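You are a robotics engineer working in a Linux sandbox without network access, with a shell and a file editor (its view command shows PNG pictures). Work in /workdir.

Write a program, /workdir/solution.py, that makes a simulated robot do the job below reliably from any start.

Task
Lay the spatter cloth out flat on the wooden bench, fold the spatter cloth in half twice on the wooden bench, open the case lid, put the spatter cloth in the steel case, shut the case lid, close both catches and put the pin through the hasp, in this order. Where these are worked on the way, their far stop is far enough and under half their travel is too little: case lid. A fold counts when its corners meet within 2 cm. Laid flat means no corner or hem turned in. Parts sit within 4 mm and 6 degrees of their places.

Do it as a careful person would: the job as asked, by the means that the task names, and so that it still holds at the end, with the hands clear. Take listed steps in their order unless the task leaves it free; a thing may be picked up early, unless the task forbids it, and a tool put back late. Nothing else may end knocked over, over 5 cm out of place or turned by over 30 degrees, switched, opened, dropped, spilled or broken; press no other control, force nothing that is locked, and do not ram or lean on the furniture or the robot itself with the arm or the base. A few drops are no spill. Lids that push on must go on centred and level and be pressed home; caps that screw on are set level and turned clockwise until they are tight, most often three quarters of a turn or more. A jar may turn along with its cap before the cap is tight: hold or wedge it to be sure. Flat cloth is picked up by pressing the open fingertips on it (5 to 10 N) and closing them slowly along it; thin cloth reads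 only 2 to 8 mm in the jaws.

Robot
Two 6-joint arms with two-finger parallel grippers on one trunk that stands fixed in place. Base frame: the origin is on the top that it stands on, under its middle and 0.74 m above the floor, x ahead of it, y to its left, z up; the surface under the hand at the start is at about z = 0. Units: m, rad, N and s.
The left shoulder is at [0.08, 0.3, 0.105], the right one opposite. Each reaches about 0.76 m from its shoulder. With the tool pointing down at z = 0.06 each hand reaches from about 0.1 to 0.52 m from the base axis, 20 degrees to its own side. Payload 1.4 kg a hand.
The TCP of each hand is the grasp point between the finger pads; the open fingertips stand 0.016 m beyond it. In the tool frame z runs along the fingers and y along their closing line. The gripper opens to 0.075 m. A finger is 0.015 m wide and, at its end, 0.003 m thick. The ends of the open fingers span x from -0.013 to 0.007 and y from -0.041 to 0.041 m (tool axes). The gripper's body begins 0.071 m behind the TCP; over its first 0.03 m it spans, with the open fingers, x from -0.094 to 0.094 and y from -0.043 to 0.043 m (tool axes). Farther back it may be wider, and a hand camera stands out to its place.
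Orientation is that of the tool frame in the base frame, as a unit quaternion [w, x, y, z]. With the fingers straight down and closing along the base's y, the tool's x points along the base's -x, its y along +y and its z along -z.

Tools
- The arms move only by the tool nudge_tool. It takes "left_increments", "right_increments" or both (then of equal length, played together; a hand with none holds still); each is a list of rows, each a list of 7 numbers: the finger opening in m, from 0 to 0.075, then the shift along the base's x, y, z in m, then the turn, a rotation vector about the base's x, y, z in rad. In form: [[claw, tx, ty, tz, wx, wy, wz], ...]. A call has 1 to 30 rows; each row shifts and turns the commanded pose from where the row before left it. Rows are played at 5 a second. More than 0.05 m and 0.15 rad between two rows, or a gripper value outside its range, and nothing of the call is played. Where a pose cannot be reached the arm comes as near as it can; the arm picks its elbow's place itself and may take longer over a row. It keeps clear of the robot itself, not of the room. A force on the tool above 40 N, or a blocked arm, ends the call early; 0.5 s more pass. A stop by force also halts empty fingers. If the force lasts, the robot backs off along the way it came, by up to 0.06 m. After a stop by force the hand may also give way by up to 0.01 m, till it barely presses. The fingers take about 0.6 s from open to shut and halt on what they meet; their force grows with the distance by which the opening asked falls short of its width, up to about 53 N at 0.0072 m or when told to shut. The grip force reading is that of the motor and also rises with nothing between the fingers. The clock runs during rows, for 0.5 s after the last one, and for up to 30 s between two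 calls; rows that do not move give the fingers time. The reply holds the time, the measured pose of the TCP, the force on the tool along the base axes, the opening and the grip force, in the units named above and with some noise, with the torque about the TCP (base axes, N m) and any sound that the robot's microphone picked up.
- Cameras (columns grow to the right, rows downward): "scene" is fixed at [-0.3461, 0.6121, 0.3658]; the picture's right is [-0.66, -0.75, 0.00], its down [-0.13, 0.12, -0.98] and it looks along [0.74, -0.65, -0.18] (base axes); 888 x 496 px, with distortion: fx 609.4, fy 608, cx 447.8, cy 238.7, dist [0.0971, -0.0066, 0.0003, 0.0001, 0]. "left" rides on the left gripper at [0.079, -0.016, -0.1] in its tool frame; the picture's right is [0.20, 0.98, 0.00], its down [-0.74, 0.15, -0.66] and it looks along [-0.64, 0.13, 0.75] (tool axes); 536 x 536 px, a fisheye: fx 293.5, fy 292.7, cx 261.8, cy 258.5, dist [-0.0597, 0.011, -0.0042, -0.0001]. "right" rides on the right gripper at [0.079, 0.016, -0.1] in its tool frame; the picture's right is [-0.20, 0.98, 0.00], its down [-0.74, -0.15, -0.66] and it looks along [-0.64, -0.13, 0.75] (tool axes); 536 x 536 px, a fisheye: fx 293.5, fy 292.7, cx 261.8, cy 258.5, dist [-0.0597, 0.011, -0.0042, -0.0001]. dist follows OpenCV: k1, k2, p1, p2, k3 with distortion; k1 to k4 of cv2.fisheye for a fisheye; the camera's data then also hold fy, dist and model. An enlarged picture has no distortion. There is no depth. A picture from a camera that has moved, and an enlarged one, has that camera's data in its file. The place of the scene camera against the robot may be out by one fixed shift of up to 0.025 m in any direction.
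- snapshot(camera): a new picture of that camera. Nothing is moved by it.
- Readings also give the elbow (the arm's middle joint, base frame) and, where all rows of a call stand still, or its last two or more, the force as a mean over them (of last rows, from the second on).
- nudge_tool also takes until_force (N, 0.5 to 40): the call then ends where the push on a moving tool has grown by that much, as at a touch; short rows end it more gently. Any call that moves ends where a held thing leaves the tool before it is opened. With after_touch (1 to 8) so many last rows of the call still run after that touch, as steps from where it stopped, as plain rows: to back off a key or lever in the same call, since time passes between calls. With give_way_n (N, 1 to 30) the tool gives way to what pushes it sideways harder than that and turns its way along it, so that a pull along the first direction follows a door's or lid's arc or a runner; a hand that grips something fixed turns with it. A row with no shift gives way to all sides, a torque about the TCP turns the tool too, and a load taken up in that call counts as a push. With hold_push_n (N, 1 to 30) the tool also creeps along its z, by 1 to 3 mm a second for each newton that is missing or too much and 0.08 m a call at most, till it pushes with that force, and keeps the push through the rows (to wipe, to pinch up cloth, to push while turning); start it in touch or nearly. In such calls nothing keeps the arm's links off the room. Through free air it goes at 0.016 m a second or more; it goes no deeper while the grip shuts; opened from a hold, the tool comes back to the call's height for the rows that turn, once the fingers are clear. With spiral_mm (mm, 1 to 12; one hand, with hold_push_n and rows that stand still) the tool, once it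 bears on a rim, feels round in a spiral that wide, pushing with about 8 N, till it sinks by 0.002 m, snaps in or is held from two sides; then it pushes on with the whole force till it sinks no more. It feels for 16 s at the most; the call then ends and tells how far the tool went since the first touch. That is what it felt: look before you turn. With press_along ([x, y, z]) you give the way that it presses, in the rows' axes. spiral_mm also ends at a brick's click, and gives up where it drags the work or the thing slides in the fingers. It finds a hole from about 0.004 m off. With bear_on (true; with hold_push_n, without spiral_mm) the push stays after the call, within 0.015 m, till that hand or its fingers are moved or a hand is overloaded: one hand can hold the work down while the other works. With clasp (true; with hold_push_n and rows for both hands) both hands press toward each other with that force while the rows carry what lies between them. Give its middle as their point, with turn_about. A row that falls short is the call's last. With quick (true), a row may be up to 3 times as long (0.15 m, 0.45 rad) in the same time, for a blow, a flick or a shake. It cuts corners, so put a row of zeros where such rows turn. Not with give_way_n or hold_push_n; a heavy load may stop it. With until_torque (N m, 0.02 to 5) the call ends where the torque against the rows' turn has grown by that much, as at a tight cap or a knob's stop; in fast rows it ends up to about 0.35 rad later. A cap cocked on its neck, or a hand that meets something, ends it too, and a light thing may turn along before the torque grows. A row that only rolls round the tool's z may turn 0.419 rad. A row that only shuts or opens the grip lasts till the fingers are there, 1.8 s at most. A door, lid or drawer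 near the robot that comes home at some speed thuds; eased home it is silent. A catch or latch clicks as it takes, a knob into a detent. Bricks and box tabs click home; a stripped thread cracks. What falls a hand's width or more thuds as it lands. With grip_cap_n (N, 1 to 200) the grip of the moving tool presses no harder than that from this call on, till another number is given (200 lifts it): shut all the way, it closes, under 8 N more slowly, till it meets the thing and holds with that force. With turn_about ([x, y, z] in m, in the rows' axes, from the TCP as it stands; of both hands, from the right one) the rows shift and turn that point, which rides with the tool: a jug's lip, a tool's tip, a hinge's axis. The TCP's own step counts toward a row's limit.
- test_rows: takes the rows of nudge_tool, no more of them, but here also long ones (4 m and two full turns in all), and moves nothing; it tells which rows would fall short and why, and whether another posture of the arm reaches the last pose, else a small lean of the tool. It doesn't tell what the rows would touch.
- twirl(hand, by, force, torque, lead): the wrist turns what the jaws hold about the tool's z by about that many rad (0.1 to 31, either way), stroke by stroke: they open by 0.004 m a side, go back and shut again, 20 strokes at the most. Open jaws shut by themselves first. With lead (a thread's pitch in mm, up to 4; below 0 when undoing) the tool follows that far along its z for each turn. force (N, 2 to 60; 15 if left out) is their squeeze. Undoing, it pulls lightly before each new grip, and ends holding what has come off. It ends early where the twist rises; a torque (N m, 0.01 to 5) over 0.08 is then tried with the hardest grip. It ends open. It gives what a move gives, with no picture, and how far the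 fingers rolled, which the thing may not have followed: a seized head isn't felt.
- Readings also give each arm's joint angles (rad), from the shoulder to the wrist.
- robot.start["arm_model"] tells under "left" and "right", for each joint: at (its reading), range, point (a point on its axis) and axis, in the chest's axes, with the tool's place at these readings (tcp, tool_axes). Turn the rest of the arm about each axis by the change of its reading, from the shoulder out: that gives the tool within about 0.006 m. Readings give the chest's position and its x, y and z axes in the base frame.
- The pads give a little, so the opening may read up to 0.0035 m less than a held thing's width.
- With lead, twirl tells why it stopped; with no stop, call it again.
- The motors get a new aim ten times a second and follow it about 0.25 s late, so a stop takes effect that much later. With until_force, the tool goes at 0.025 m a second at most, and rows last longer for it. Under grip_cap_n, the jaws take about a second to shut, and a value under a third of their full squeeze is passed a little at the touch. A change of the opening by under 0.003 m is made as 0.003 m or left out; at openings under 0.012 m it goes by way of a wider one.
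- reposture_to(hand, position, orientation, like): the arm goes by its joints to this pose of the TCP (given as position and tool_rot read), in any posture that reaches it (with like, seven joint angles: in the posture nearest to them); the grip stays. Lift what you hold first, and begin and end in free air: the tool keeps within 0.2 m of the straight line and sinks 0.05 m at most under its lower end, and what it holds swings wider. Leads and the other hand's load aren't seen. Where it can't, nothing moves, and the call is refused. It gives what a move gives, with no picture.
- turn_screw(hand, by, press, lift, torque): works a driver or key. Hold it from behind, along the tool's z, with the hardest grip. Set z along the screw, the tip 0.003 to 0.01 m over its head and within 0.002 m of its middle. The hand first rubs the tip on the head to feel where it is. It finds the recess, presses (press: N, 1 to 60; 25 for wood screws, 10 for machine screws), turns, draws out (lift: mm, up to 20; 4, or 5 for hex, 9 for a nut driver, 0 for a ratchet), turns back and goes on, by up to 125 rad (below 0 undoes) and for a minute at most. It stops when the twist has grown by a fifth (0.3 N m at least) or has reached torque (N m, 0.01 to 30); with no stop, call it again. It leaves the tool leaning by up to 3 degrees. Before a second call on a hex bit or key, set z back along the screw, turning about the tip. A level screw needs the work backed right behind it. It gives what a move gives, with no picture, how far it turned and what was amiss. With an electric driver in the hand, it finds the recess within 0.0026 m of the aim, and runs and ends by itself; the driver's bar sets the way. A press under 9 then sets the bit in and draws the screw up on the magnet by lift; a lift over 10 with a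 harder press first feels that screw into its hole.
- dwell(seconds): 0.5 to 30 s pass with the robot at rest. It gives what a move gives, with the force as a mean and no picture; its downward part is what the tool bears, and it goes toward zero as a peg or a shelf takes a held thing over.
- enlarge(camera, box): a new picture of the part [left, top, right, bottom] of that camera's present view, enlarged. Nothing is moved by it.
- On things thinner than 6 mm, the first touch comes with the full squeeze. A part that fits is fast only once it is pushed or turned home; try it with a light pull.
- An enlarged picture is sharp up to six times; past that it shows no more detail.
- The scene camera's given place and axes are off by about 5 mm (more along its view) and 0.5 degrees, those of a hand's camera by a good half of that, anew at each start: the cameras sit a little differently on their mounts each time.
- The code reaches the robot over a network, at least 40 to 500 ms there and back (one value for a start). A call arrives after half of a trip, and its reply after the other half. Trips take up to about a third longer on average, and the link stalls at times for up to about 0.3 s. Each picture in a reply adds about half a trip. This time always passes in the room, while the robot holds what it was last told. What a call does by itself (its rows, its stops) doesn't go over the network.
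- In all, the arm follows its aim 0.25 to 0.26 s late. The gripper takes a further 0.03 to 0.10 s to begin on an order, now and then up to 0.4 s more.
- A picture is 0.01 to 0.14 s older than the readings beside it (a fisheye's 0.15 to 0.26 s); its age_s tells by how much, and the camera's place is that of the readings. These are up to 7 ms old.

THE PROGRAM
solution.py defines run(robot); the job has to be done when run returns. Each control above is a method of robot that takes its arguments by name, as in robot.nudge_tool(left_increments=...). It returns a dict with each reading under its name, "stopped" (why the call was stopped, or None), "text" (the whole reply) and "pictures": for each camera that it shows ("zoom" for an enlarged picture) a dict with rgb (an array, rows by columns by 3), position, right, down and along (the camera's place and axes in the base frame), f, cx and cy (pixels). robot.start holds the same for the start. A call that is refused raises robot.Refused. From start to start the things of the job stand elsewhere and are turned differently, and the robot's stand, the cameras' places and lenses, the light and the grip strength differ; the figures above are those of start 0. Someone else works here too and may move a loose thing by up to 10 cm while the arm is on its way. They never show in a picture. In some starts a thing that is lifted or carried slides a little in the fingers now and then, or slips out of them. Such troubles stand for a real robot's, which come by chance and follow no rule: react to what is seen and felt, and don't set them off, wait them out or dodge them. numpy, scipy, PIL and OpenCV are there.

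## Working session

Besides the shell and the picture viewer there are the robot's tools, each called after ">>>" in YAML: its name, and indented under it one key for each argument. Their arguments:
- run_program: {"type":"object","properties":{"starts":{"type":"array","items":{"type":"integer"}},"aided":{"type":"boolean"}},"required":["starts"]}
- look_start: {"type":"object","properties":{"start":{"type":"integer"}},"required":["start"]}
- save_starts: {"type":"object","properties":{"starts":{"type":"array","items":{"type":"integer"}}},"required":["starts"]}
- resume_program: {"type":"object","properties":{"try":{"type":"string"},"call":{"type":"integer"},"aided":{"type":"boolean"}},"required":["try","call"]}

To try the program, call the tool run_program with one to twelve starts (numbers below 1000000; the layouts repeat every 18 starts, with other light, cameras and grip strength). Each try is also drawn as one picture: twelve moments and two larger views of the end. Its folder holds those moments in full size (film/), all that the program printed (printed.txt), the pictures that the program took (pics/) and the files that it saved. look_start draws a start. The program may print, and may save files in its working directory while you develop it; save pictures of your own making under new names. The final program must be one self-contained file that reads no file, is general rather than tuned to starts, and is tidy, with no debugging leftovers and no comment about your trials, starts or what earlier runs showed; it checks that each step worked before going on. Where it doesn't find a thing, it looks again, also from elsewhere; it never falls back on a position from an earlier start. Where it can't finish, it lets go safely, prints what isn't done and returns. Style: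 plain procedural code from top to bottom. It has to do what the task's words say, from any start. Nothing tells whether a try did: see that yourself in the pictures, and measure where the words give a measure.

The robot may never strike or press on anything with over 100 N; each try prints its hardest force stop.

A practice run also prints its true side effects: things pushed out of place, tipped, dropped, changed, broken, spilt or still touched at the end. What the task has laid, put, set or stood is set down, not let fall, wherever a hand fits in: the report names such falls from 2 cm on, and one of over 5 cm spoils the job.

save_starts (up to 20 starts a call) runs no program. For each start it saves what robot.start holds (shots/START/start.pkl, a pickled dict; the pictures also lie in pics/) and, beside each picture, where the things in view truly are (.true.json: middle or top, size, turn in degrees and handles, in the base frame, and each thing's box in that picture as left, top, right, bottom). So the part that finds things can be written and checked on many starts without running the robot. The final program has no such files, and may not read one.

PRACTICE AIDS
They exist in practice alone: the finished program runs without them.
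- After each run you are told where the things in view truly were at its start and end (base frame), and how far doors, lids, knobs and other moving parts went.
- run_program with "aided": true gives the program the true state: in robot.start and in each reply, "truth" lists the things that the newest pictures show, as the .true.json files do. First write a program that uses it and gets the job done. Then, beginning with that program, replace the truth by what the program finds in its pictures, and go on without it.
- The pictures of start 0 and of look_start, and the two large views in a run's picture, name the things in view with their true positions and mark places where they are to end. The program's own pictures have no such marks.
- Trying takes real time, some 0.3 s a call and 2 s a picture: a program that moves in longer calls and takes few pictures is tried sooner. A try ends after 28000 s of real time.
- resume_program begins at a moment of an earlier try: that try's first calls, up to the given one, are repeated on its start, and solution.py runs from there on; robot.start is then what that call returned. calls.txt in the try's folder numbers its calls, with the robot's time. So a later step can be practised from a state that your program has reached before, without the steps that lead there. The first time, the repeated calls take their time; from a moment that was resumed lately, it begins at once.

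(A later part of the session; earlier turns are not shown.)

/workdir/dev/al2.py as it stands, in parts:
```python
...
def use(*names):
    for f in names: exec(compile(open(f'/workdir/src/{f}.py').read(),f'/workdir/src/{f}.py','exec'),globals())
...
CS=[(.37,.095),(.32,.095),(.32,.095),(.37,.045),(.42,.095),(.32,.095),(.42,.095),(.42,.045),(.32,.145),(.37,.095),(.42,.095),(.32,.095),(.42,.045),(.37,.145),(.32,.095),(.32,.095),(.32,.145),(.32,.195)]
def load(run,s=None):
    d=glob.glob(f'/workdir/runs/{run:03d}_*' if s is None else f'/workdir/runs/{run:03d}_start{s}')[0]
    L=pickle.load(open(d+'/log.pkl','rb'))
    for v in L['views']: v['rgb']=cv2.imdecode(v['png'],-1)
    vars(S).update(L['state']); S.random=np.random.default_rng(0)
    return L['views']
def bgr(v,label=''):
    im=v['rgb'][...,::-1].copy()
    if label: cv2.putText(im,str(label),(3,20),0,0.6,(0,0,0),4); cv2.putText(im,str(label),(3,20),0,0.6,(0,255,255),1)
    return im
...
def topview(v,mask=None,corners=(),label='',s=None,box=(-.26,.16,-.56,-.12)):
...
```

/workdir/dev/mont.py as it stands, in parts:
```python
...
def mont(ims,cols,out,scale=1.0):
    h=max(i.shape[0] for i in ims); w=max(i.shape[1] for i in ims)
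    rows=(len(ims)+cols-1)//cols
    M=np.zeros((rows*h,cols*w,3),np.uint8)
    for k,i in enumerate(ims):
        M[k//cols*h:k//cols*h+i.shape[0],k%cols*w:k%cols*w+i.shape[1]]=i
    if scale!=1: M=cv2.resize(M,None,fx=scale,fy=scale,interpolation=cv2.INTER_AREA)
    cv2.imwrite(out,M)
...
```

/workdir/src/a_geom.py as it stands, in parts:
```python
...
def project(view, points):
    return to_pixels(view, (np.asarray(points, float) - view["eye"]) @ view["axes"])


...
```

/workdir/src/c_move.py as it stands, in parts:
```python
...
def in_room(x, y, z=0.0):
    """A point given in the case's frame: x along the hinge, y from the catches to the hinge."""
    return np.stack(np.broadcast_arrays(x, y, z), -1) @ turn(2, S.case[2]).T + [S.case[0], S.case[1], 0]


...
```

```bash
cd /workdir; cat src/f_flat.py src/dev.py src/x7.py; cat dev/al2.py dev/mk2.py dev/brief.sh
```

```text
# ---------------------------------------------------------------- laying the cloth flat

INSET, GAP = 0.018, 0.012  # the fingers' way in from the side, and the outer finger's distance from the hem
LANE = -0.342  # the middle line of the free bench, in the case's frame


def out_from_robot(x):
    """The case frame's x for a place so far ahead of the robot."""
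    return x - S.case[0]


def far_edge():
    return min(S.far - 0.015, out_from_robot(0.46))


def grip_at(hand, corner, offset, inward, opening, final):
    """How to pinch beside a corner, closing along `inward`, which is later to be turned to the heading `final`."""
    turned = wrap(final - heading(inward))
    later = abreast(out_from_robot(0.3), LANE, 0, CLOTH)[hand], turned
    R, cost = stance(hand, corner["point"] + offset, heading(inward), opening, later)
    return dict(hand=hand, corner=corner, offset=offset, R=R, cost=cost, opening=opening, turned=turned)


def hem_grip(hand, corner, edge, bite):
    """One finger `bite` inside one of a corner's two hems, the other on the bench; that hem is to face the robot."""
    along, across = corner["edges"][edge]["along"], corner["edges"][1 - edge]["along"]
    return grip_at(hand, corner, INSET * along + (bite - GAP) / 2 * across, across, bite + GAP, S.case[2])


def take_corner(grip):
    """Pinch up a corner, after a last look from just above it. True if it is then held."""
    hand, corner = grip["hand"], grip["corner"]
    point = corner["point"]
    note("take_corner", hand, in_case(point), "doubt", corner["doubt"], "cost", grip["cost"], "lean", np.arccos(-grip["R"][2, 2]), "opening", grip["opening"], "turn", grip["turned"])  # dev
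    for _ in range(2):
        hover(hand, point + grip["offset"], grip["R"], grip["opening"])
        view = look(hand)
        alike = [c for c in corners_in(view) if size(c["point"] - point) < 0.025 and c["inward"] @ corner["inward"] > 0.85]
        note("again", [c["point"] - point for c in alike])  # dev
        inside = square(point + 0.016 * corner["inward"], 0.008, 3)[None]
        if alike:
            point = min(alike, key=lambda c: size(c["point"] - point))["point"]
        elif (sample(view, unhidden(view) * (orangeness(view) < 0.3), inside) > 0.5).mean() > 0.5:
            return False
        if pinch(hand, point + grip["offset"], grip["R"]):
            S.held[hand] += grip["turned"]
            return True
        let_go([hand])
    return False


def put_down():
    """Lower whatever the hands still hold to the free bench and let go of it."""
    for hand in SIDE:
        if S.grip[hand] == 0 and not holds(hand):
            fingers([hand], [OPEN] * 2)
    hands = [hand for hand in SIDE if S.grip[hand] == 0]
    if hands and max(tip_pose(hand)[0][2] for hand in hands) > 0.07:
        places = abreast(far_edge() - 0.14, LANE, 0.04, 0.2)
        carry({hand: [places[hand] + (0.1, 0, 0.2), places[hand]] for hand in hands})
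    if hands:
        let_go(hands)


def both_hold():
    return holds("left") and holds("right")


def take_any(views, mask):
    """With the right hand take the surest corner, or failing that some point of the rim."""
    rim = from_map(cv2.convexHull(outline(mask))[:, 0])
    middle = from_map(np.argwhere(mask).mean(0)[::-1])
    corners = sure_corners(views)[:4] + [dict(point=p, inward=unit(middle - p), doubt=6) for p in S.random.permutation(rim)[:6]]
    grips = [grip_at("right", c, 0.009 * c["inward"], c["inward"], 0.042, S.case[2] + np.pi / 2) for c in corners]
    grip = min(grips, key=lambda g: g["cost"] + g["corner"]["doubt"] + 0.4 * abs(g["turned"]) + S.random.normal(0, 0.2))
    return grip["cost"] < 3 and take_corner(grip)


def take_lowest():
    """Hang the cloth from the right hand. Its lowest point is then a corner: take that with the left."""
    top = in_room(out_from_robot(0.4), -0.28, 0.58)
    start = tip_pose("right")[0]
    carry({"right": [start + 0.1 * UP, (start + top) / 2, top]}, 1.6 * unit((top - arm_base("right")) * [1, 1, 0]), 0.03)
    scene()  # dev
    for _ in range(3):
        if not holds("right"):
            return False
        top, views = tip_pose("right")[0], []
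        spots = [top + [x, y, -z] for z in (0.27, 0.35, 0.43) for x in (-0.06, 0.06) for y in (-0.06, 0.06)]
        for _ in range(2):
            views.append(look_over("left", spots, views, 0.42, from_side=True))
        tip = lowest_tip(views, top)
        note("lowest", *(() if tip is None else (in_case(tip), tip - top)))  # dev
        if tip is None:
            continue
        yaw, lean = (a.ravel() for a in np.meshgrid(np.arange(-1.6, -0.3, 0.1), np.arange(1.2, 1.9, 0.1)))
        tries = hand_axes(yaw, lean)
        cost = (lean - 1.7) ** 2 + 0.3 * (yaw + 1) ** 2
        for gap in (0.012, -0.09):
            cost = cost + strain("left", joints_at("left", tip + gap * tries[..., 2], tries), OPEN)
        R = tries[np.argmin(cost)]
        travel("left", joints_at("left", tip - 0.09 * R[:, 2], R))
        closer = lowest_tip([*views, look("left")], top)
        tip = tip if closer is None else closer
        note("lowest", in_case(tip), "cost", cost.min(), R[:, 2])  # dev
        go("left", tip + 0.014 * R[:, 2], R, step=0.015)
        settle({"left": tip + 0.014 * R[:, 2]}, 0.003)
        look("left")  # dev
        fingers(["left"], [0.05, 0.03, 0.01, 0, 0, 0])
        look("left")  # dev
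        note("in air", width("left"))  # dev
        if holds("left"):
            S.held["left"] = S.case[2] - np.pi / 2
            return True
        fingers(["left"], [OPEN] * 3)
        go("left", tip - 0.1 * R[:, 2], R)
    return False


def draw_down(first, last, y, hang, span):
    """Set the hanging cloth's lower edge on the bench at x = first, and draw the rest down toward x = last."""
    run = abs(last - first)
    path = [(0, hang + 0.03), (0, hang), (0.035, hang - 0.02)]
    path += [(gone, hang + 0.04 - gone) for gone in (0.15, 0.24) if gone < run - 0.03]
    path.append((run, max(hang + 0.025 - run, 0.012)))
    carry_both([abreast(first + np.sign(last - first) * gone, y, z, span) for gone, z in path])


def lay_triangle():
    """Stretch the cloth between the hands and lay it away from the robot, so that a third corner lies out in front."""
    carry_both([abreast(out_from_robot(0.37), LANE - 0.02, 0.3, 0.26)], step=0.03)
    if not both_hold():
        return False
    span = stretch(0.36, 0.012)
    scene()  # dev
    first = out_from_robot(0.27)
    last = min(first + 0.16, far_edge() - 0.01)
    draw_down(first, last, LANE + 0.14 - span / 2, 0.19, span)
    carry_both([abreast(last, LANE + 0.14 - span / 2, 0.025, span - 0.01)])
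    return both_hold()


def take_tip():
    """With the left hand still on its corner, take the next corner along one of its hems."""
    let_go(["right"])
    views, spots = [], square(in_room(out_from_robot(0.24), LANE - 0.02), 0.18)
    for _ in range(3):
        views.append(look_over("right", spots, views, 0.28))
        for corner in sure_corners(views):
            way = tip_pose("left")[0] - corner["point"]
            straight = corner["edges"][1]["along"] @ unit(way)
            note("tip?", in_case(corner["point"]), corner["doubt"], size(way), straight)  # dev
            if corner["doubt"] < 3.5 and straight > 0.9 and 0.18 < size(way) < CLOTH + 0.01:
                grip = hem_grip("right", corner, 1, 0.038)
                return grip["cost"] < 3 and take_corner(grip)
    return False


def hang_by_hem(x, hang):
    """Lift the hem that both hands hold and stretch it. Returns their distance, or None if one has lost it."""
    half = {hand: (tip_pose(hand)[0] + place) / 2 for hand, place in abreast(x, LANE, hang + 0.035, 0.22).items()}
    carry_both([half, abreast(x, LANE, hang + 0.035, 0.24)], step=0.025)
    if not both_hold():
        return None
    span = stretch(0.275, 0.008)
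    settle(abreast(x, LANE, hang + 0.035, span), 0.005)
    scene()  # dev
    return span if both_hold() else None


def lay_hem_out():
    """Lay the hanging cloth away from the robot as far as there is room, so that its free hem lies out in front."""
    first, last = out_from_robot(0.29), min(out_from_robot(0.46), far_edge() - 0.01)
    span = hang_by_hem(first + 0.06, CLOTH - 0.025)
    if span:
        draw_down(first, last, LANE, CLOTH - 0.025, span)
        carry_both([abreast(last - 0.02, LANE, 0.05, span - 0.02)])


def lay_sheet(bite):
    """Lay the hanging cloth toward the robot at its full length."""
    hang = CLOTH - bite
    span = hang_by_hem(far_edge() - 0.02, hang)
    if span:
        draw_down(far_edge(), far_edge() - hang - 0.012, LANE, hang, span)
        look("left"); look("right")  # dev
        fingers(SIDE, [0.012, 0.025, 0.04, 0.04])
        look("left"); look("right")  # dev
        let_go(SIDE)


def near_hem(corners, bite):
    """Grips on the two ends of a straight, whole hem that faces the robot, or None."""
    for left in corners:
        for right in corners:
            way = right["point"] - left["point"]
            straight = min(left["edges"][0]["along"] @ unit(way), -right["edges"][1]["along"] @ unit(way))
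            if (CLOTH - 0.05 < size(way) < CLOTH + 0.012 and straight > 0.9 and max(left["rough"], right["rough"]) < 0.05
                    and abs(wrap(S.case[2] - np.pi / 2 - heading(way))) < 1):
                grips = hem_grip("right", right, 1, bite), hem_grip("left", left, 0, bite)
                note("  pair", in_case(left["point"]), in_case(right["point"]), [g["cost"] for g in grips])  # dev
                if max(grip["cost"] for grip in grips) < 3:
                    return grips
    return None


import pickle, time, traceback
LOG = []; TXT = []; D = SimpleNamespace(calls=0, t0=time.time(), truth={}, start=None)
def fmt(x):
    if isinstance(x, (np.ndarray, list, tuple)):
        try: return str(np.round(np.array(x, float), 4).tolist()).replace(' ', '')
        except Exception: return str(x)
    return f'{x:.4g}' if isinstance(x, (float, np.floating)) else str(x)
def note(*a):
    TXT.append(f'[{D.calls} t={S.reply["clock"]:.0f} w={time.time()-D.t0:.0f}] ' + ' '.join(map(fmt, a)))
def keep_view(view):
    v = dict(view); v['png'] = cv2.imencode('.png', v.pop('rgb'))[1]; v['call'] = D.calls; v['truth'] = dict(D.truth); v['case'] = S.case
    v['where'] = [f.name for f in traceback.extract_stack()[-5:-2]]; v['errors'] = S.errors[view['hand']] if view.get('hand') in SIDE else None
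    LOG.append(v)
    t = D.truth.get('spatter cloth')
    note('  view', len(LOG) - 1, view.get('hand'), '/'.join(v['where']), *((in_case(t['own_corners']).round(3), t['lies_open'], t['top_z']) if t else ()))
class Proxy:
    def __init__(self, robot):
        self.r = robot; self.start = robot.start
        D.truth = {t['name']: t for t in robot.start.get('truth', [])[::-1]}
    def __getattr__(self, name):
        if name == 'Refused': return self.r.Refused
        def call(**kw):
            r = getattr(self.r, name)(**kw); D.calls += 1
            if r.get('truth'): D.truth.update({t['name']: t for t in r['truth'][::-1]})
            if 'left_position' in r:
                S.reply = r
                where = '/'.join(f.name for f in traceback.extract_stack()[-6:-1] if f.name not in ('play', 'follow', 'run', 'main', '<module>'))
                extra = [l for l in r['text'].split('\n') if l and not l.startswith(('left', 'right', 'chest', 'clock'))]
                for h in SIDE:
                    if h + '_increments' in kw or kw.get('hand') == h or name == 'dwell':
                        note('   ', where, h[0], len(kw.get(h + '_increments', [])), 'tip', in_case(tip_pose(h)[0]), 'F', r[h + '_force'], 'w', r[h + '_grip_width'], r[h + '_grip_force'], r['stopped'] or '', *extra)
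            return r
        return call
def dump():
    pickle.dump(dict(views=LOG, state={k: v for k, v in vars(S).items() if k not in ('robot', 'reply', 'random')}, start=D.start), open('log.pkl', 'wb'))
    open('log.txt', 'w').write('\n'.join(TXT) + '\n')
def scene(tag=''):
    v = dict(S.robot.snapshot(camera='scene')['pictures']['scene']); keep_view(v)
def known(robot):
    p = robot.start['pictures'].get('scene', {}).get('position')
    for s, c in CAL.items():
        if FORCE == s or (p is not None and np.linalg.norm(p - np.array(c['key'])) < 1e-5):
            D.start = s; S.case = np.array(c['case']); S.errors = {h: np.array(c[h]) for h in SIDE}
            return True
    return False
def run(robot):
    robot = Proxy(robot)
    try: main(robot)
    except Exception:
        TXT.append(traceback.format_exc()); print(traceback.format_exc()[-300:])
    finally: dump()
def true_corners():
    c = np.array(D.truth['spatter cloth']['own_corners']) - [*CS[D.start % 18], 0]
    return in_room(*c.T)
CS=[(.37,.095),(.32,.095),(.32,.095),(.37,.045),(.42,.095),(.32,.095),(.42,.095),(.42,.045),(.32,.145),(.37,.095),(.42,.095),(.32,.095),(.42,.045),(.37,.145),(.32,.095),(.32,.095),(.32,.145),(.32,.195)]
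def dev_begin(robot):
    begin(robot)
    if not known(robot): find_case()
    elif FORCE is None:
        shift(SIDE, [-0.08, 0, 0.02])
        for hand in SIDE: park(hand)
def report(tag,views,mask,cs):
    t=true_corners(); T=D.truth['spatter cloth']
    note('STATE',tag,T['lies_open'],T['top_z'],in_case(t).round(3),'area',mask.sum()/9e4,'views',len(views),'last',len(LOG)-1)
    note('  corners',*[(f"c{np.argmin(size(t-c['point']))}" if size(t-c['point']).min()<.008 else 'x',round(float(c['doubt']),1),int(c['rough']*1000)) for c in cs])
def main(robot):
    dev_begin(robot); bite=(0.038,0.026)[D.start%2]; sheets=0
    for n in range(6):
        park('left'); views,mask=survey(in_room(far_edge()-.15,LANE)); cs=sure_corners(views); report(n,views,mask,cs)
        if sheets or S.reply['clock']>330: break
        grips=near_hem(cs,bite)
        if grips:
            if take_corner(grips[0]) and take_corner(grips[1]): lay_sheet(bite); sheets+=1
        elif take_any(views,mask) and take_lowest() and lay_triangle() and take_tip(): lay_hem_out()
        put_down()
import sys,glob,json,os,pickle,time
sys.path.insert(0,'/workdir/dev')
from mont import mont
def use(*names):
    for f in names: exec(compile(open(f'/workdir/src/{f}.py').read(),f'/workdir/src/{f}.py','exec'),globals())
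use('a_geom')
np.set_printoptions(suppress=True,precision=4,linewidth=170)
def oldshots(d):
    out=[]; last=None
    for e in pickle.load(open(d+'/log.pkl','rb')):
        if 'left_position' in e: last=e
        if 'rgb' in e and e['cam'] in SIDE:
            c=dict(e['pictures'][e['cam']]); c.update(rgb=e['rgb'],hand=e['cam'],q=read_joints(last,e['cam']),grip=last[e['cam']+'_grip_width'],tag=e['tag'],truth=e.get('truth')); out.append(c)
    return out
def startpkl(s): return pickle.load(open(f'/workdir/shots/{s}/start.pkl','rb'))
CS=[(.37,.095),(.32,.095),(.32,.095),(.37,.045),(.42,.095),(.32,.095),(.42,.095),(.42,.045),(.32,.145),(.37,.095),(.42,.095),(.32,.095),(.42,.045),(.37,.145),(.32,.095),(.32,.095),(.32,.145),(.32,.195)]
def load(run,s=None):
    d=glob.glob(f'/workdir/runs/{run:03d}_*' if s is None else f'/workdir/runs/{run:03d}_start{s}')[0]
    L=pickle.load(open(d+'/log.pkl','rb'))
    for v in L['views']: v['rgb']=cv2.imdecode(v['png'],-1)
    vars(S).update(L['state']); S.random=np.random.default_rng(0)
    return L['views']
def bgr(v,label=''):
    im=v['rgb'][...,::-1].copy()
    if label: cv2.putText(im,str(label),(3,20),0,0.6,(0,0,0),4); cv2.putText(im,str(label),(3,20),0,0.6,(0,255,255),1)
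    return im
def dots(im,v,P,col=(255,0,255),r=2):
    for u in project(v,np.reshape(P,(-1,3))):
        if np.isfinite(u).all() and abs(u).max()<5000: cv2.circle(im,tuple(u.round().astype(int)),r,col,-1)
    return im
def to_map(P):
    l=in_case(P); return np.stack([(l[...,1]-MAP_Y[0])/CELL,(l[...,0]-MAP_X[0])/CELL],-1)
def topview(v,mask=None,corners=(),label='',s=None,box=(-.26,.16,-.56,-.12)):
    im=sample(v,v['rgb'],map_points())[...,::-1].astype(np.uint8).copy()
    if mask is not None: cv2.drawContours(im,[outline(mask)],-1,(255,255,255),1)
    a=((np.array(box[:2])-MAP_X[0])/CELL).round().astype(int); b=((np.array(box[2:])-MAP_Y[0])/CELL).round().astype(int)
    im=im[a[0]:a[1],b[0]:b[1]][::-1,::-1].copy()
    px=lambda P:tuple((np.array([b[1]-1,a[1]-1])-to_map(P)).round().astype(int))
    for c in corners:
        for e in c['edges']: cv2.line(im,px(c['point']),px(c['point']+e['along']*e['run']),(0,255,0),1)
        cv2.putText(im,f"{c['doubt']:.1f}",px(c['point']-c['inward']*0.02),0,0.5,(0,0,0),2)
    t=v['truth'].get('spatter cloth')
    if t and s is not None:
        for k,c in enumerate(np.array(t['own_corners'])-[*CS[s%18],0]):
            p=px(in_room(*c)); cv2.circle(im,p,2,(255,0,0),-1); cv2.putText(im,str(k),p,0,0.5,(255,0,0),2)
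        label=f"{label} {t['lies_open']} {t['top_z']}"
    cv2.putText(im,str(label),(5,20),0,0.6,(0,0,0),4); cv2.putText(im,str(label),(5,20),0,0.6,(255,255,255),1)
    return im
import sys,pickle,os,numpy as np
cal=pickle.load(open('/workdir/dev/cal2.pkl','rb')) if os.path.exists('/workdir/dev/cal2.pkl') else {}
import glob
parts=sorted(glob.glob('/workdir/src/[a-z]_*.py'))
src=''.join(open(f).read() for f in parts if not f.endswith('z_main.py'))+open('/workdir/src/dev.py').read()+open(f'/workdir/src/{sys.argv[1]}.py').read()
src+=f"\nCAL={cal!r}\nFORCE={int(sys.argv[2]) if len(sys.argv)>2 else None}\n"
open('/workdir/solution.py','w').write(src)
cd /workdir; for d in runs/$1_start*; do echo == $d; grep -vE "^\[[^]]*\]    .* tip \[.* w [-0-9.e]+ [-0-9.e]+ +(stops so far.*)?$" $d/log.txt | grep -vE "\]   view|\] span|\] again|\] carry|${2:-zzz}" | sed -E 's/ w=[0-9]+//; s/([0-9]\.[0-9]{3})[0-9]+/\1/g; s/,0.001\]/]/g' | cut -c1-${3:-170}; done
```

```bash
cd /workdir; cat > dev/v15.py <<'E'
exec(open('/workdir/dev/al2.py').read()); use('b_calib','c_move','d_hold','e_see')
run=int(sys.argv[1]); ims=[]
for s in map(int,sys.argv[2:]):
    V=load(run,s)
    for i,v in enumerate(V):
        w='/'.join(v['where'])
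        if 'hand' not in v:
            ims.append(cv2.resize(bgr(v,f"s{s} v{i} {v['where'][-3:-1][0]} {v['where'][-2]}")[:, 200:820],(520,416)))
        elif 'survey' in w and (i+1==len(V) or 'survey' not in '/'.join(V[i+1]['where'])):
            ims.append(cv2.resize(topview(v,label=f's{s} v{i}',s=s),(520,416)))
mont(ims,4,'/workdir/dev/a.png',0.9)
print(len(ims))
E
python3 dev/v15.py 15 1 3; cat dev/mont.py
```

```text
18
import sys,cv2,numpy as np
def mont(ims,cols,out,scale=1.0):
    h=max(i.shape[0] for i in ims); w=max(i.shape[1] for i in ims)
    rows=(len(ims)+cols-1)//cols
    M=np.zeros((rows*h,cols*w,3),np.uint8)
    for k,i in enumerate(ims):
        M[k//cols*h:k//cols*h+i.shape[0],k%cols*w:k%cols*w+i.shape[1]]=i
    if scale!=1: M=cv2.resize(M,None,fx=scale,fy=scale,interpolation=cv2.INTER_AREA)
    cv2.imwrite(out,M)
if __name__=='__main__':
    out=sys.argv[1]; cols=int(sys.argv[2]); sc=float(sys.argv[3])
    ims=[]
    for f in sys.argv[4:]:
        i=cv2.imread(f); 
        cv2.putText(i,f[-34:],(3,18),0,0.55,(0,0,0),3); cv2.putText(i,f[-34:],(3,18),0,0.55,(0,255,255),1); ims.append(i)
    mont(ims,cols,out,sc)
```

View /workdir/dev/a.png

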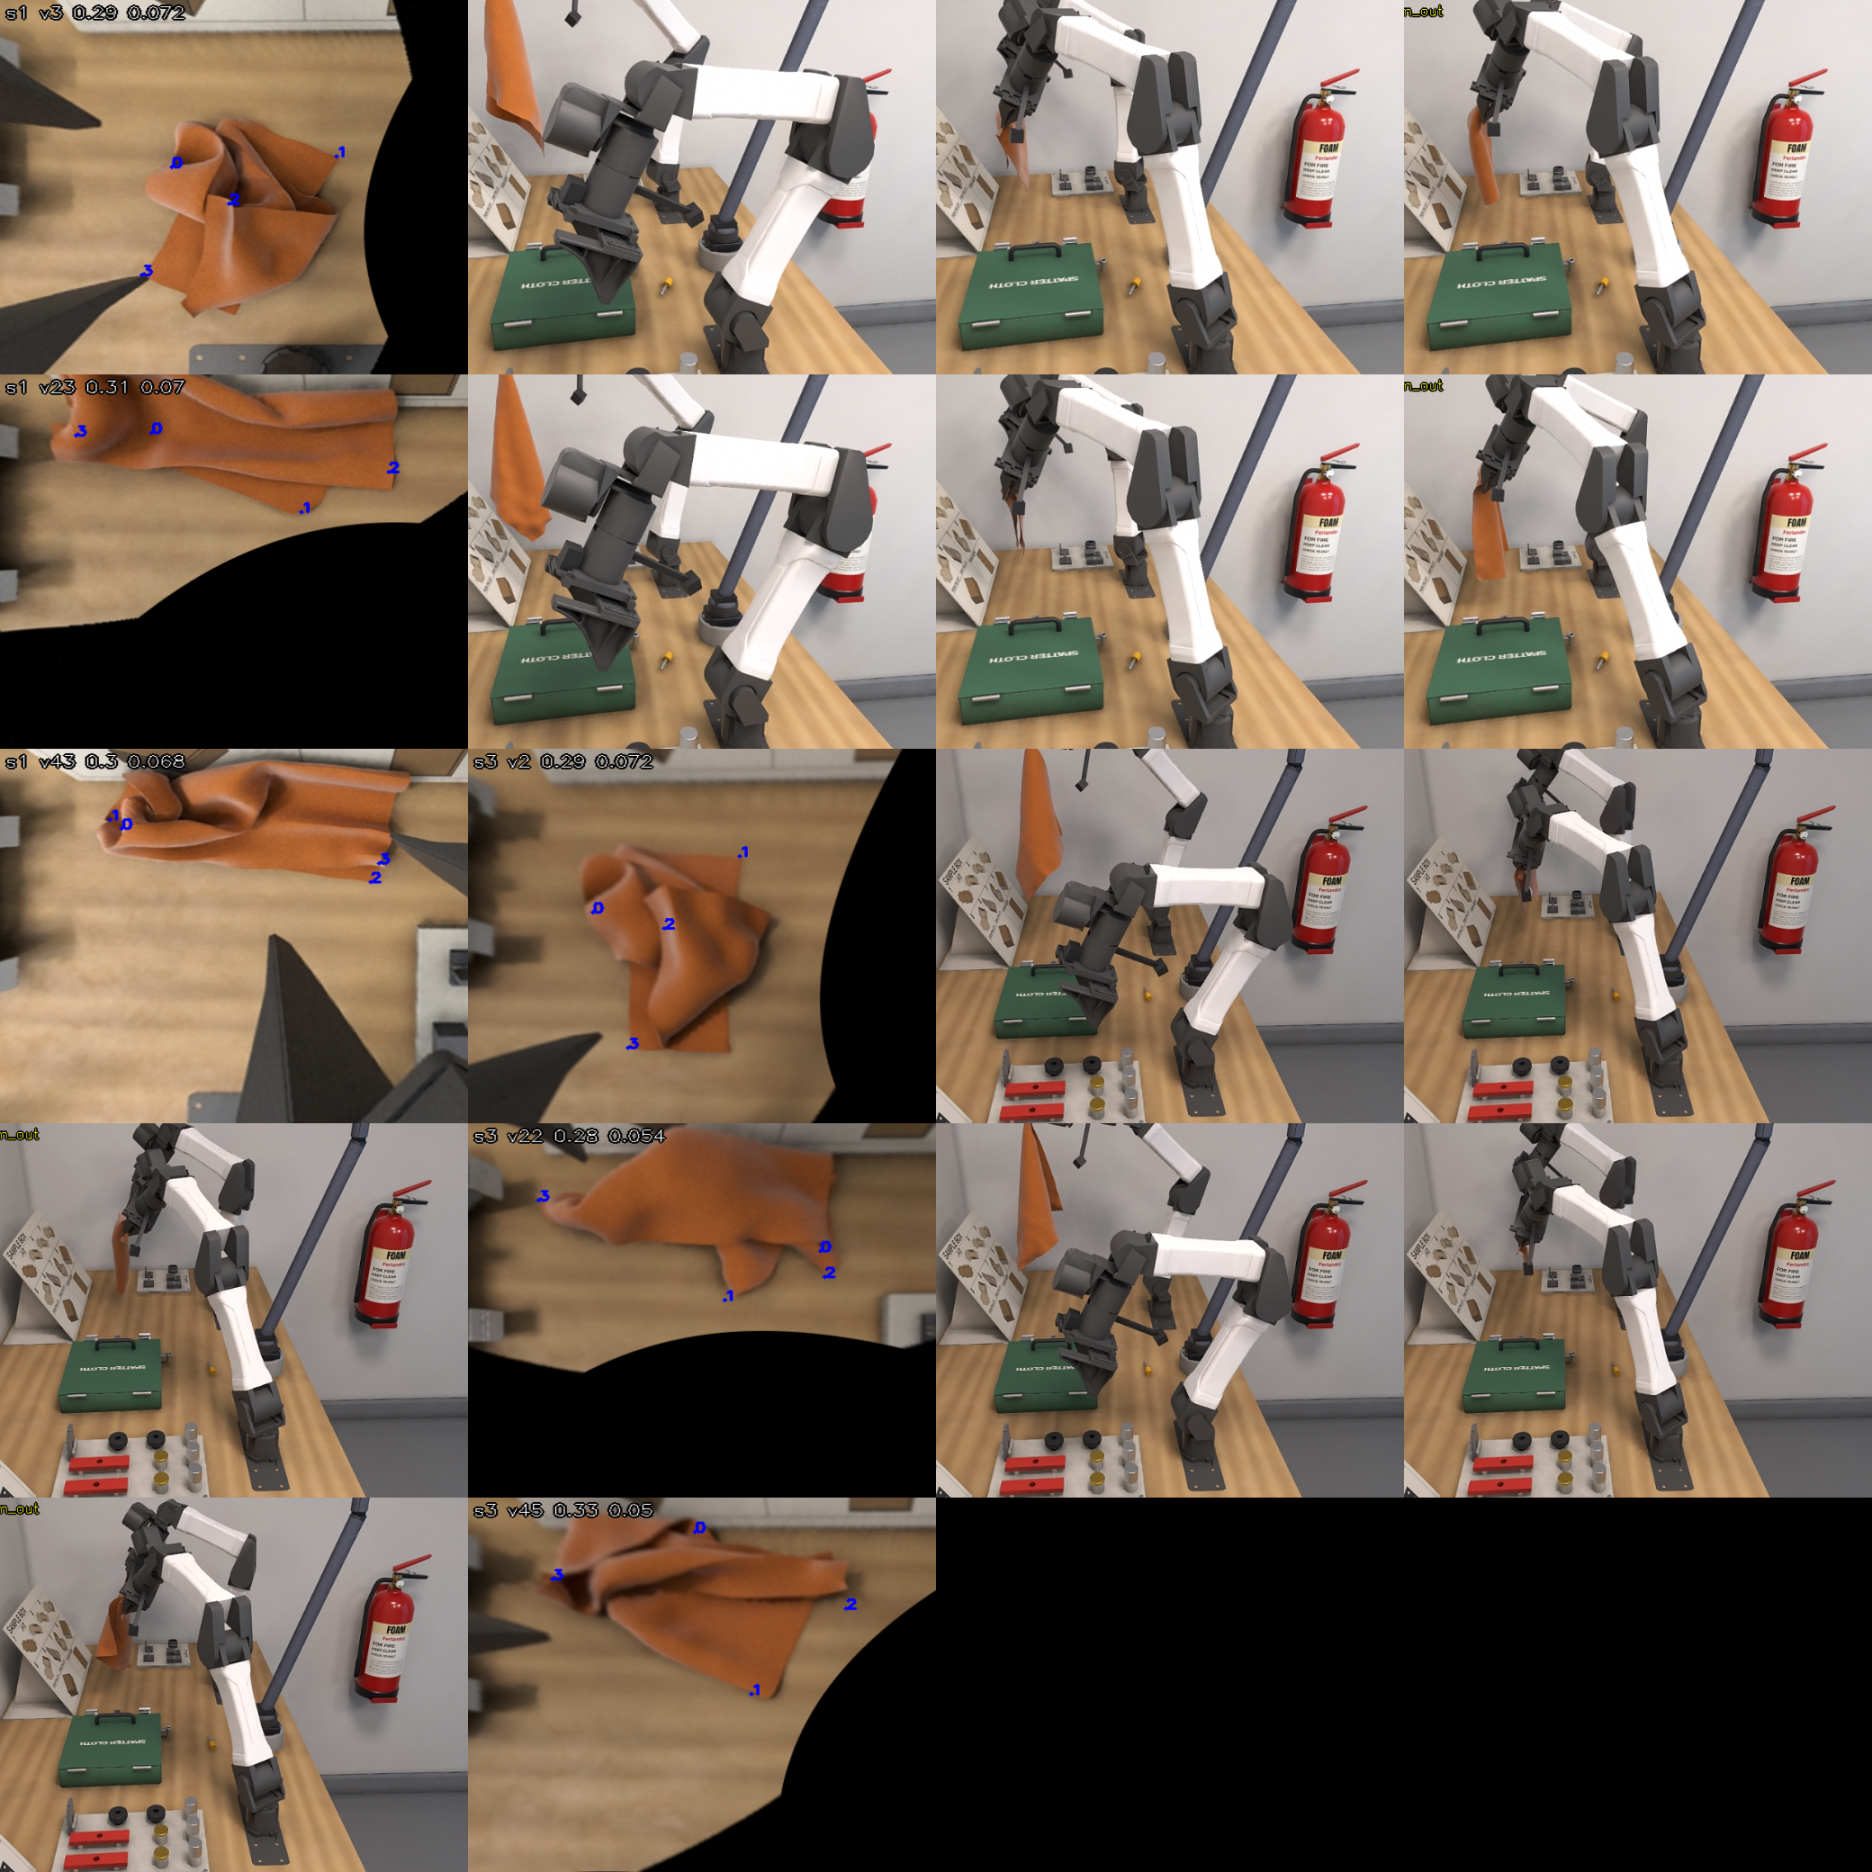

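```bash
cd /workdir; cat > dev/v15b.py <<'E'
exec(open('/workdir/dev/al2.py').read()); use('b_calib','c_move','d_hold','e_see')
run=int(sys.argv[1]); ims=[]
for s in map(int,sys.argv[2:]):
    V=load(run,s)
    for i,v in enumerate(V):
        w='/'.join(v['where'])
        if 'take_tip/look_over' in w and ('take_tip/look_over' not in '/'.join(V[i-1]['where'])):
            ims.append(cv2.resize(topview(v,label=f's{s} v{i}',s=s),(440,420)))
        if 'hand' not in v:
            t=v['truth']['spatter cloth']; print(s,i,v['where'][-2:],t['lies_open'],(np.array(t['own_corners'])-[*CS[s],0]).round(2).tolist())
mont(ims,4,'/workdir/dev/a.png',1)
print(len(ims))
E
python3 dev/v15b.py 15 1 2 3 4 7 8 9 17
```

```text
1 7 ['main', 'take_lowest'] 0.15 [[0.15, -0.29, 0.36], [0.08, -0.28, 0.58], [0.08, -0.32, 0.3], [0.05, -0.27, 0.2]]
1 13 ['main', 'lay_triangle'] 0.25 [[0.07, -0.33, 0.15], [0.05, -0.54, 0.3], [0.03, -0.37, 0.08], [0.05, -0.16, 0.28]]
1 19 ['lay_hem_out', 'hang_by_hem'] 0.17 [[0.02, -0.29, 0.12], [0.03, -0.43, 0.05], [0.03, -0.49, 0.31], [0.03, -0.19, 0.28]]
1 27 ['main', 'take_lowest'] 0.1 [[0.07, -0.27, 0.18], [0.05, -0.31, 0.33], [0.08, -0.29, 0.58], [0.13, -0.32, 0.29]]
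1 33 ['main', 'lay_triangle'] 0.15 [[0.04, -0.15, 0.3], [0.03, -0.35, 0.13], [0.06, -0.54, 0.31], [0.03, -0.31, 0.13]]
1 39 ['lay_hem_out', 'hang_by_hem'] 0.14 [[0.02, -0.2, 0.31], [0.05, -0.23, 0.1], [-0.01, -0.47, 0.08], [0.02, -0.46, 0.32]]
2 6 ['main', 'take_lowest'] 0.15 [[0.14, -0.26, 0.37], [0.08, -0.28, 0.58], [0.08, -0.32, 0.3], [0.05, -0.27, 0.2]]
2 12 ['main', 'lay_triangle'] 0.24 [[0.02, -0.37, 0.15], [0.05, -0.54, 0.3], [0.01, -0.35, 0.1], [0.05, -0.16, 0.29]]
2 38 ['main', 'take_lowest'] 0.14 [[0.07, -0.29, 0.59], [0.05, -0.31, 0.33], [0.12, -0.26, 0.2], [0.16, -0.32, 0.32]]
2 44 ['main', 'lay_triangle'] 0.18 [[0.06, -0.54, 0.32], [0.06, -0.37, 0.11], [0.06, -0.16, 0.28], [0.04, -0.3, 0.15]]
3 6 ['main', 'take_lowest'] 0.18 [[-0.03, -0.34, 0.34], [0.03, -0.28, 0.58], [-0.0, -0.28, 0.29], [0.06, -0.24, 0.19]]
3 12 ['main', 'lay_triangle'] 0.21 [[-0.04, -0.34, 0.13], [-0.0, -0.54, 0.3], [-0.0, -0.34, 0.1], [-0.02, -0.15, 0.29]]
3 18 ['lay_hem_out', 'hang_by_hem'] 0.15 [[-0.03, -0.45, 0.32], [0.0, -0.4, 0.05], [-0.03, -0.47, 0.32], [-0.04, -0.19, 0.3]]
3 29 ['main', 'take_lowest'] 0.17 [[0.08, -0.32, 0.3], [0.03, -0.28, 0.56], [-0.03, -0.31, 0.34], [0.09, -0.25, 0.19]]
3 35 ['main', 'lay_triangle'] 0.23 [[-0.02, -0.29, 0.15], [-0.02, -0.54, 0.29], [0.0, -0.38, 0.1], [0.0, -0.16, 0.27]]
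3 41 ['lay_hem_out', 'hang_by_hem'] 0.17 [[-0.0, -0.22, 0.18], [-0.02, -0.41, 0.05], [-0.03, -0.48, 0.32], [-0.02, -0.19, 0.28]]
4 6 ['main', 'take_lowest'] 0.16 [[0.03, -0.22, 0.37], [-0.02, -0.28, 0.58], [0.05, -0.31, 0.31], [-0.04, -0.3, 0.2]]
4 12 ['main', 'lay_triangle'] 0.23 [[-0.09, -0.38, 0.14], [-0.05, -0.54, 0.3], [-0.07, -0.33, 0.12], [-0.05, -0.16, 0.3]]
4 18 ['lay_hem_out', 'hang_by_hem'] 0.13 [[-0.07, -0.42, 0.17], [-0.07, -0.39, 0.04], [-0.08, -0.47, 0.32], [-0.07, -0.2, 0.3]]
4 27 ['main', 'take_lowest'] 0.13 [[0.05, -0.29, 0.32], [0.05, -0.34, 0.37], [-0.04, -0.27, 0.55], [-0.01, -0.22, 0.37]]
4 33 ['main', 'lay_triangle'] 0.2 [[0.02, -0.22, 0.24], [-0.05, -0.32, 0.19], [-0.08, -0.5, 0.3], [0.01, -0.42, 0.15]]
4 44 ['main', 'take_lowest'] 0.15 [[-0.04, -0.27, 0.31], [0.02, -0.25, 0.46], [-0.04, -0.29, 0.34], [-0.02, -0.28, 0.57]]
7 6 ['main', 'take_lowest'] 0.18 [[-0.07, -0.33, 0.35], [-0.02, -0.29, 0.57], [-0.05, -0.29, 0.3], [0.03, -0.25, 0.2]]
7 12 ['main', 'lay_triangle'] 0.24 [[-0.09, -0.35, 0.2], [-0.05, -0.54, 0.3], [-0.07, -0.35, 0.1], [-0.06, -0.14, 0.28]]
7 18 ['lay_hem_out', 'hang_by_hem'] 0.17 [[-0.06, -0.33, 0.16], [-0.07, -0.42, 0.06], [-0.08, -0.48, 0.32], [-0.07, -0.18, 0.3]]
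7 29 ['main', 'take_lowest'] 0.12 [[0.02, -0.21, 0.33], [0.02, -0.24, 0.43], [-0.03, -0.29, 0.53], [-0.03, -0.27, 0.34]]
7 51 ['main', 'take_lowest'] 0.12 [[-0.01, -0.23, 0.46], [-0.01, -0.28, 0.58], [-0.12, -0.28, 0.34], [-0.04, -0.24, 0.28]]
7 62 ['main', 'lay_triangle'] 0.18 [[-0.05, -0.45, 0.18], [-0.03, -0.46, 0.29], [-0.08, -0.35, 0.14], [-0.05, -0.2, 0.27]]
7 68 ['lay_hem_out', 'hang_by_hem'] 0.16 [[-0.08, -0.48, 0.32], [-0.02, -0.36, 0.2], [-0.06, -0.39, 0.19], [-0.06, -0.19, 0.27]]
8 6 ['main', 'take_lowest'] 0.16 [[0.11, -0.26, 0.36], [0.08, -0.28, 0.58], [0.07, -0.32, 0.3], [0.03, -0.27, 0.2]]
8 12 ['main', 'lay_triangle'] 0.28 [[0.07, -0.27, 0.33], [0.05, -0.53, 0.3], [0.01, -0.36, 0.1], [0.02, -0.13, 0.28]]
8 18 ['lay_hem_out', 'hang_by_hem'] 0.16 [[0.09, -0.24, 0.34], [0.02, -0.33, 0.11], [0.02, -0.5, 0.3], [0.03, -0.22, 0.27]]
8 26 ['main', 'take_lowest'] 0.13 [[0.07, -0.22, 0.16], [0.04, -0.29, 0.3], [0.07, -0.29, 0.57], [0.13, -0.31, 0.28]]
8 32 ['main', 'lay_triangle'] 0.25 [[0.04, -0.16, 0.3], [0.03, -0.35, 0.1], [0.04, -0.54, 0.32], [0.01, -0.31, 0.14]]
8 44 ['main', 'take_lowest'] 0.17 [[0.16, -0.29, 0.3], [0.07, -0.29, 0.57], [0.13, -0.35, 0.35], [0.06, -0.25, 0.2]]
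8 50 ['main', 'lay_triangle'] 0.21 [[0.11, -0.34, 0.15], [0.04, -0.54, 0.31], [0.05, -0.35, 0.13], [0.05, -0.16, 0.3]]
8 56 ['lay_hem_out', 'hang_by_hem'] 0.13 [[-0.01, -0.24, 0.06], [0.03, -0.47, 0.05], [0.02, -0.49, 0.31], [0.03, -0.19, 0.3]]
9 6 ['main', 'take_lowest'] 0.18 [[0.06, -0.2, 0.31], [0.03, -0.28, 0.57], [0.05, -0.22, 0.3], [0.03, -0.33, 0.16]]
17 7 ['main', 'take_lowest'] 0.12 [[0.06, -0.25, 0.22], [0.09, -0.33, 0.39], [0.02, -0.31, 0.52], [0.12, -0.29, 0.28]]
17 13 ['main', 'lay_triangle'] 0.14 [[0.05, -0.17, 0.28], [0.03, -0.4, 0.17], [0.09, -0.58, 0.24], [0.04, -0.34, 0.06]]
17 24 ['main', 'take_lowest'] 0.11 [[0.11, -0.26, 0.18], [0.1, -0.33, 0.34], [0.03, -0.29, 0.56], [0.03, -0.29, 0.28]]
17 30 ['main', 'lay_triangle'] 0.19 [[0.05, -0.16, 0.29], [0.02, -0.35, 0.16], [0.01, -0.56, 0.31], [0.02, -0.35, 0.09]]
17 41 ['main', 'take_lowest'] 0.12 [[0.14, -0.26, 0.16], [0.03, -0.29, 0.3], [0.07, -0.29, 0.57], [0.01, -0.29, 0.31]]
17 47 ['main', 'lay_triangle'] 0.21 [[0.05, -0.15, 0.29], [0.01, -0.3, 0.16], [0.04, -0.54, 0.31], [0.05, -0.35, 0.1]]
16
```

View /workdir/dev/a.png

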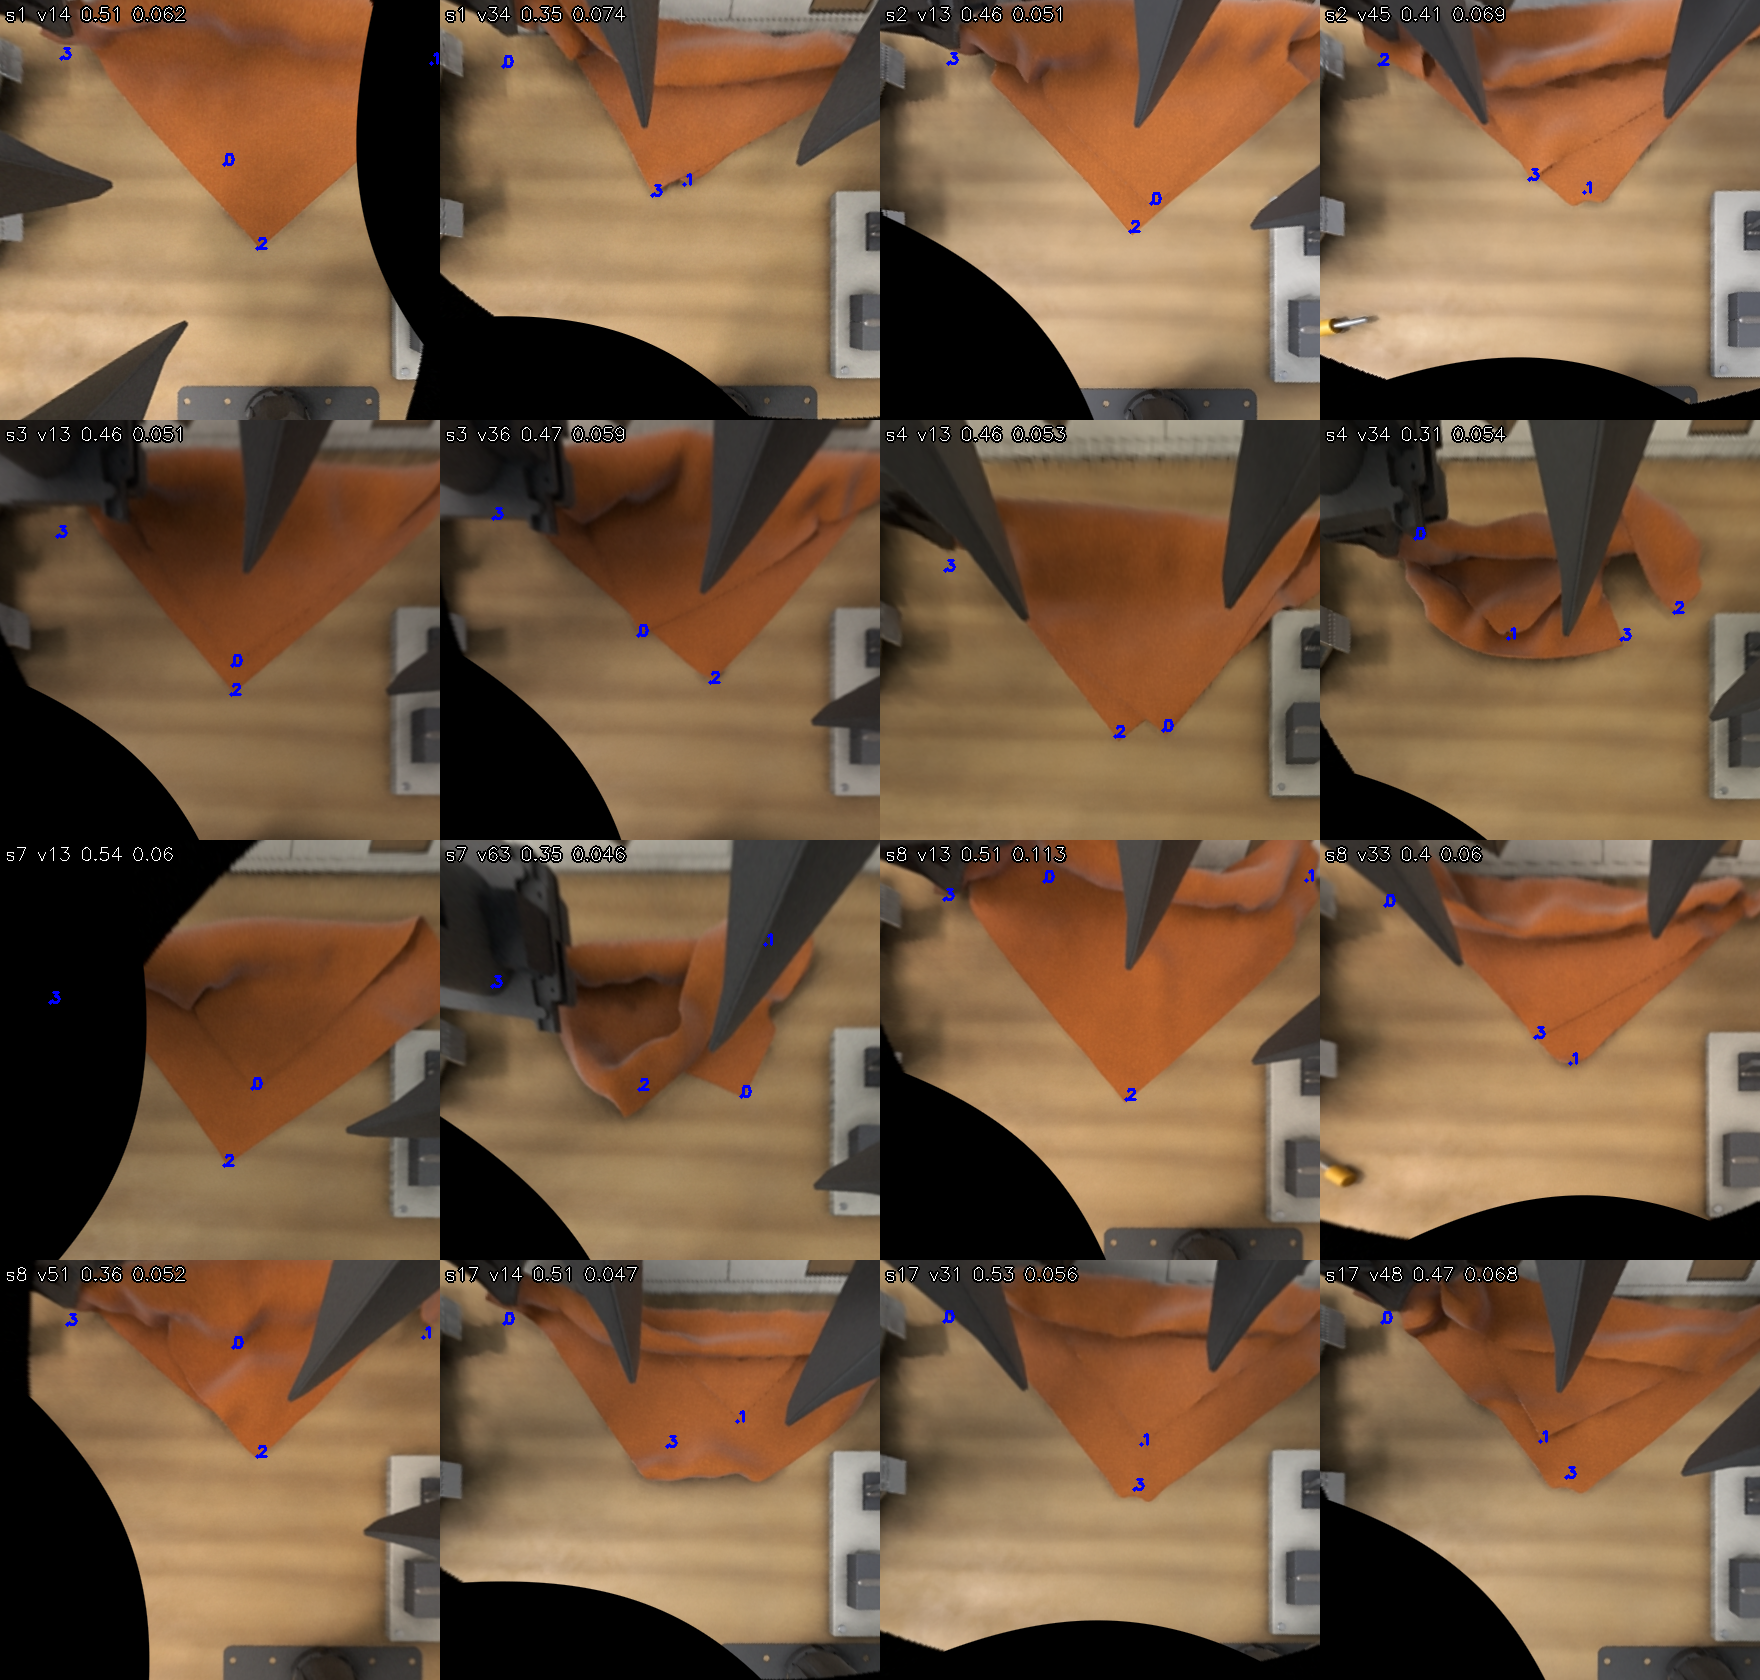

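```bash
cd /workdir; cat > dev/v15c.py <<'E'
exec(open('/workdir/dev/al2.py').read()); use('b_calib','c_move','d_hold','e_see')
ims=[]
for s,ids in ((1,(8,9,10,11,12,28,29,30)),(4,(7,8,9,11))):
    V=load(15,s)
    for i in ids:
        v=V[i]; im=bgr(v,f's{s} v{i}')
        t=v['truth']['spatter cloth']
        for k,c in enumerate(np.array(t['own_corners'])-[*CS[s],0]):
            u=project(v,in_room(*c))
            if abs(u).max()<2000: cv2.circle(im,tuple(u.round().astype(int)),3,(255,0,0),-1); cv2.putText(im,str(k),tuple(u.round().astype(int)),0,0.6,(255,0,0),2)
        ims.append(im[:420])
mont(ims,4,'/workdir/dev/a.png',0.9)
E
python3 dev/v15c.py
```

```text
(no output)
```

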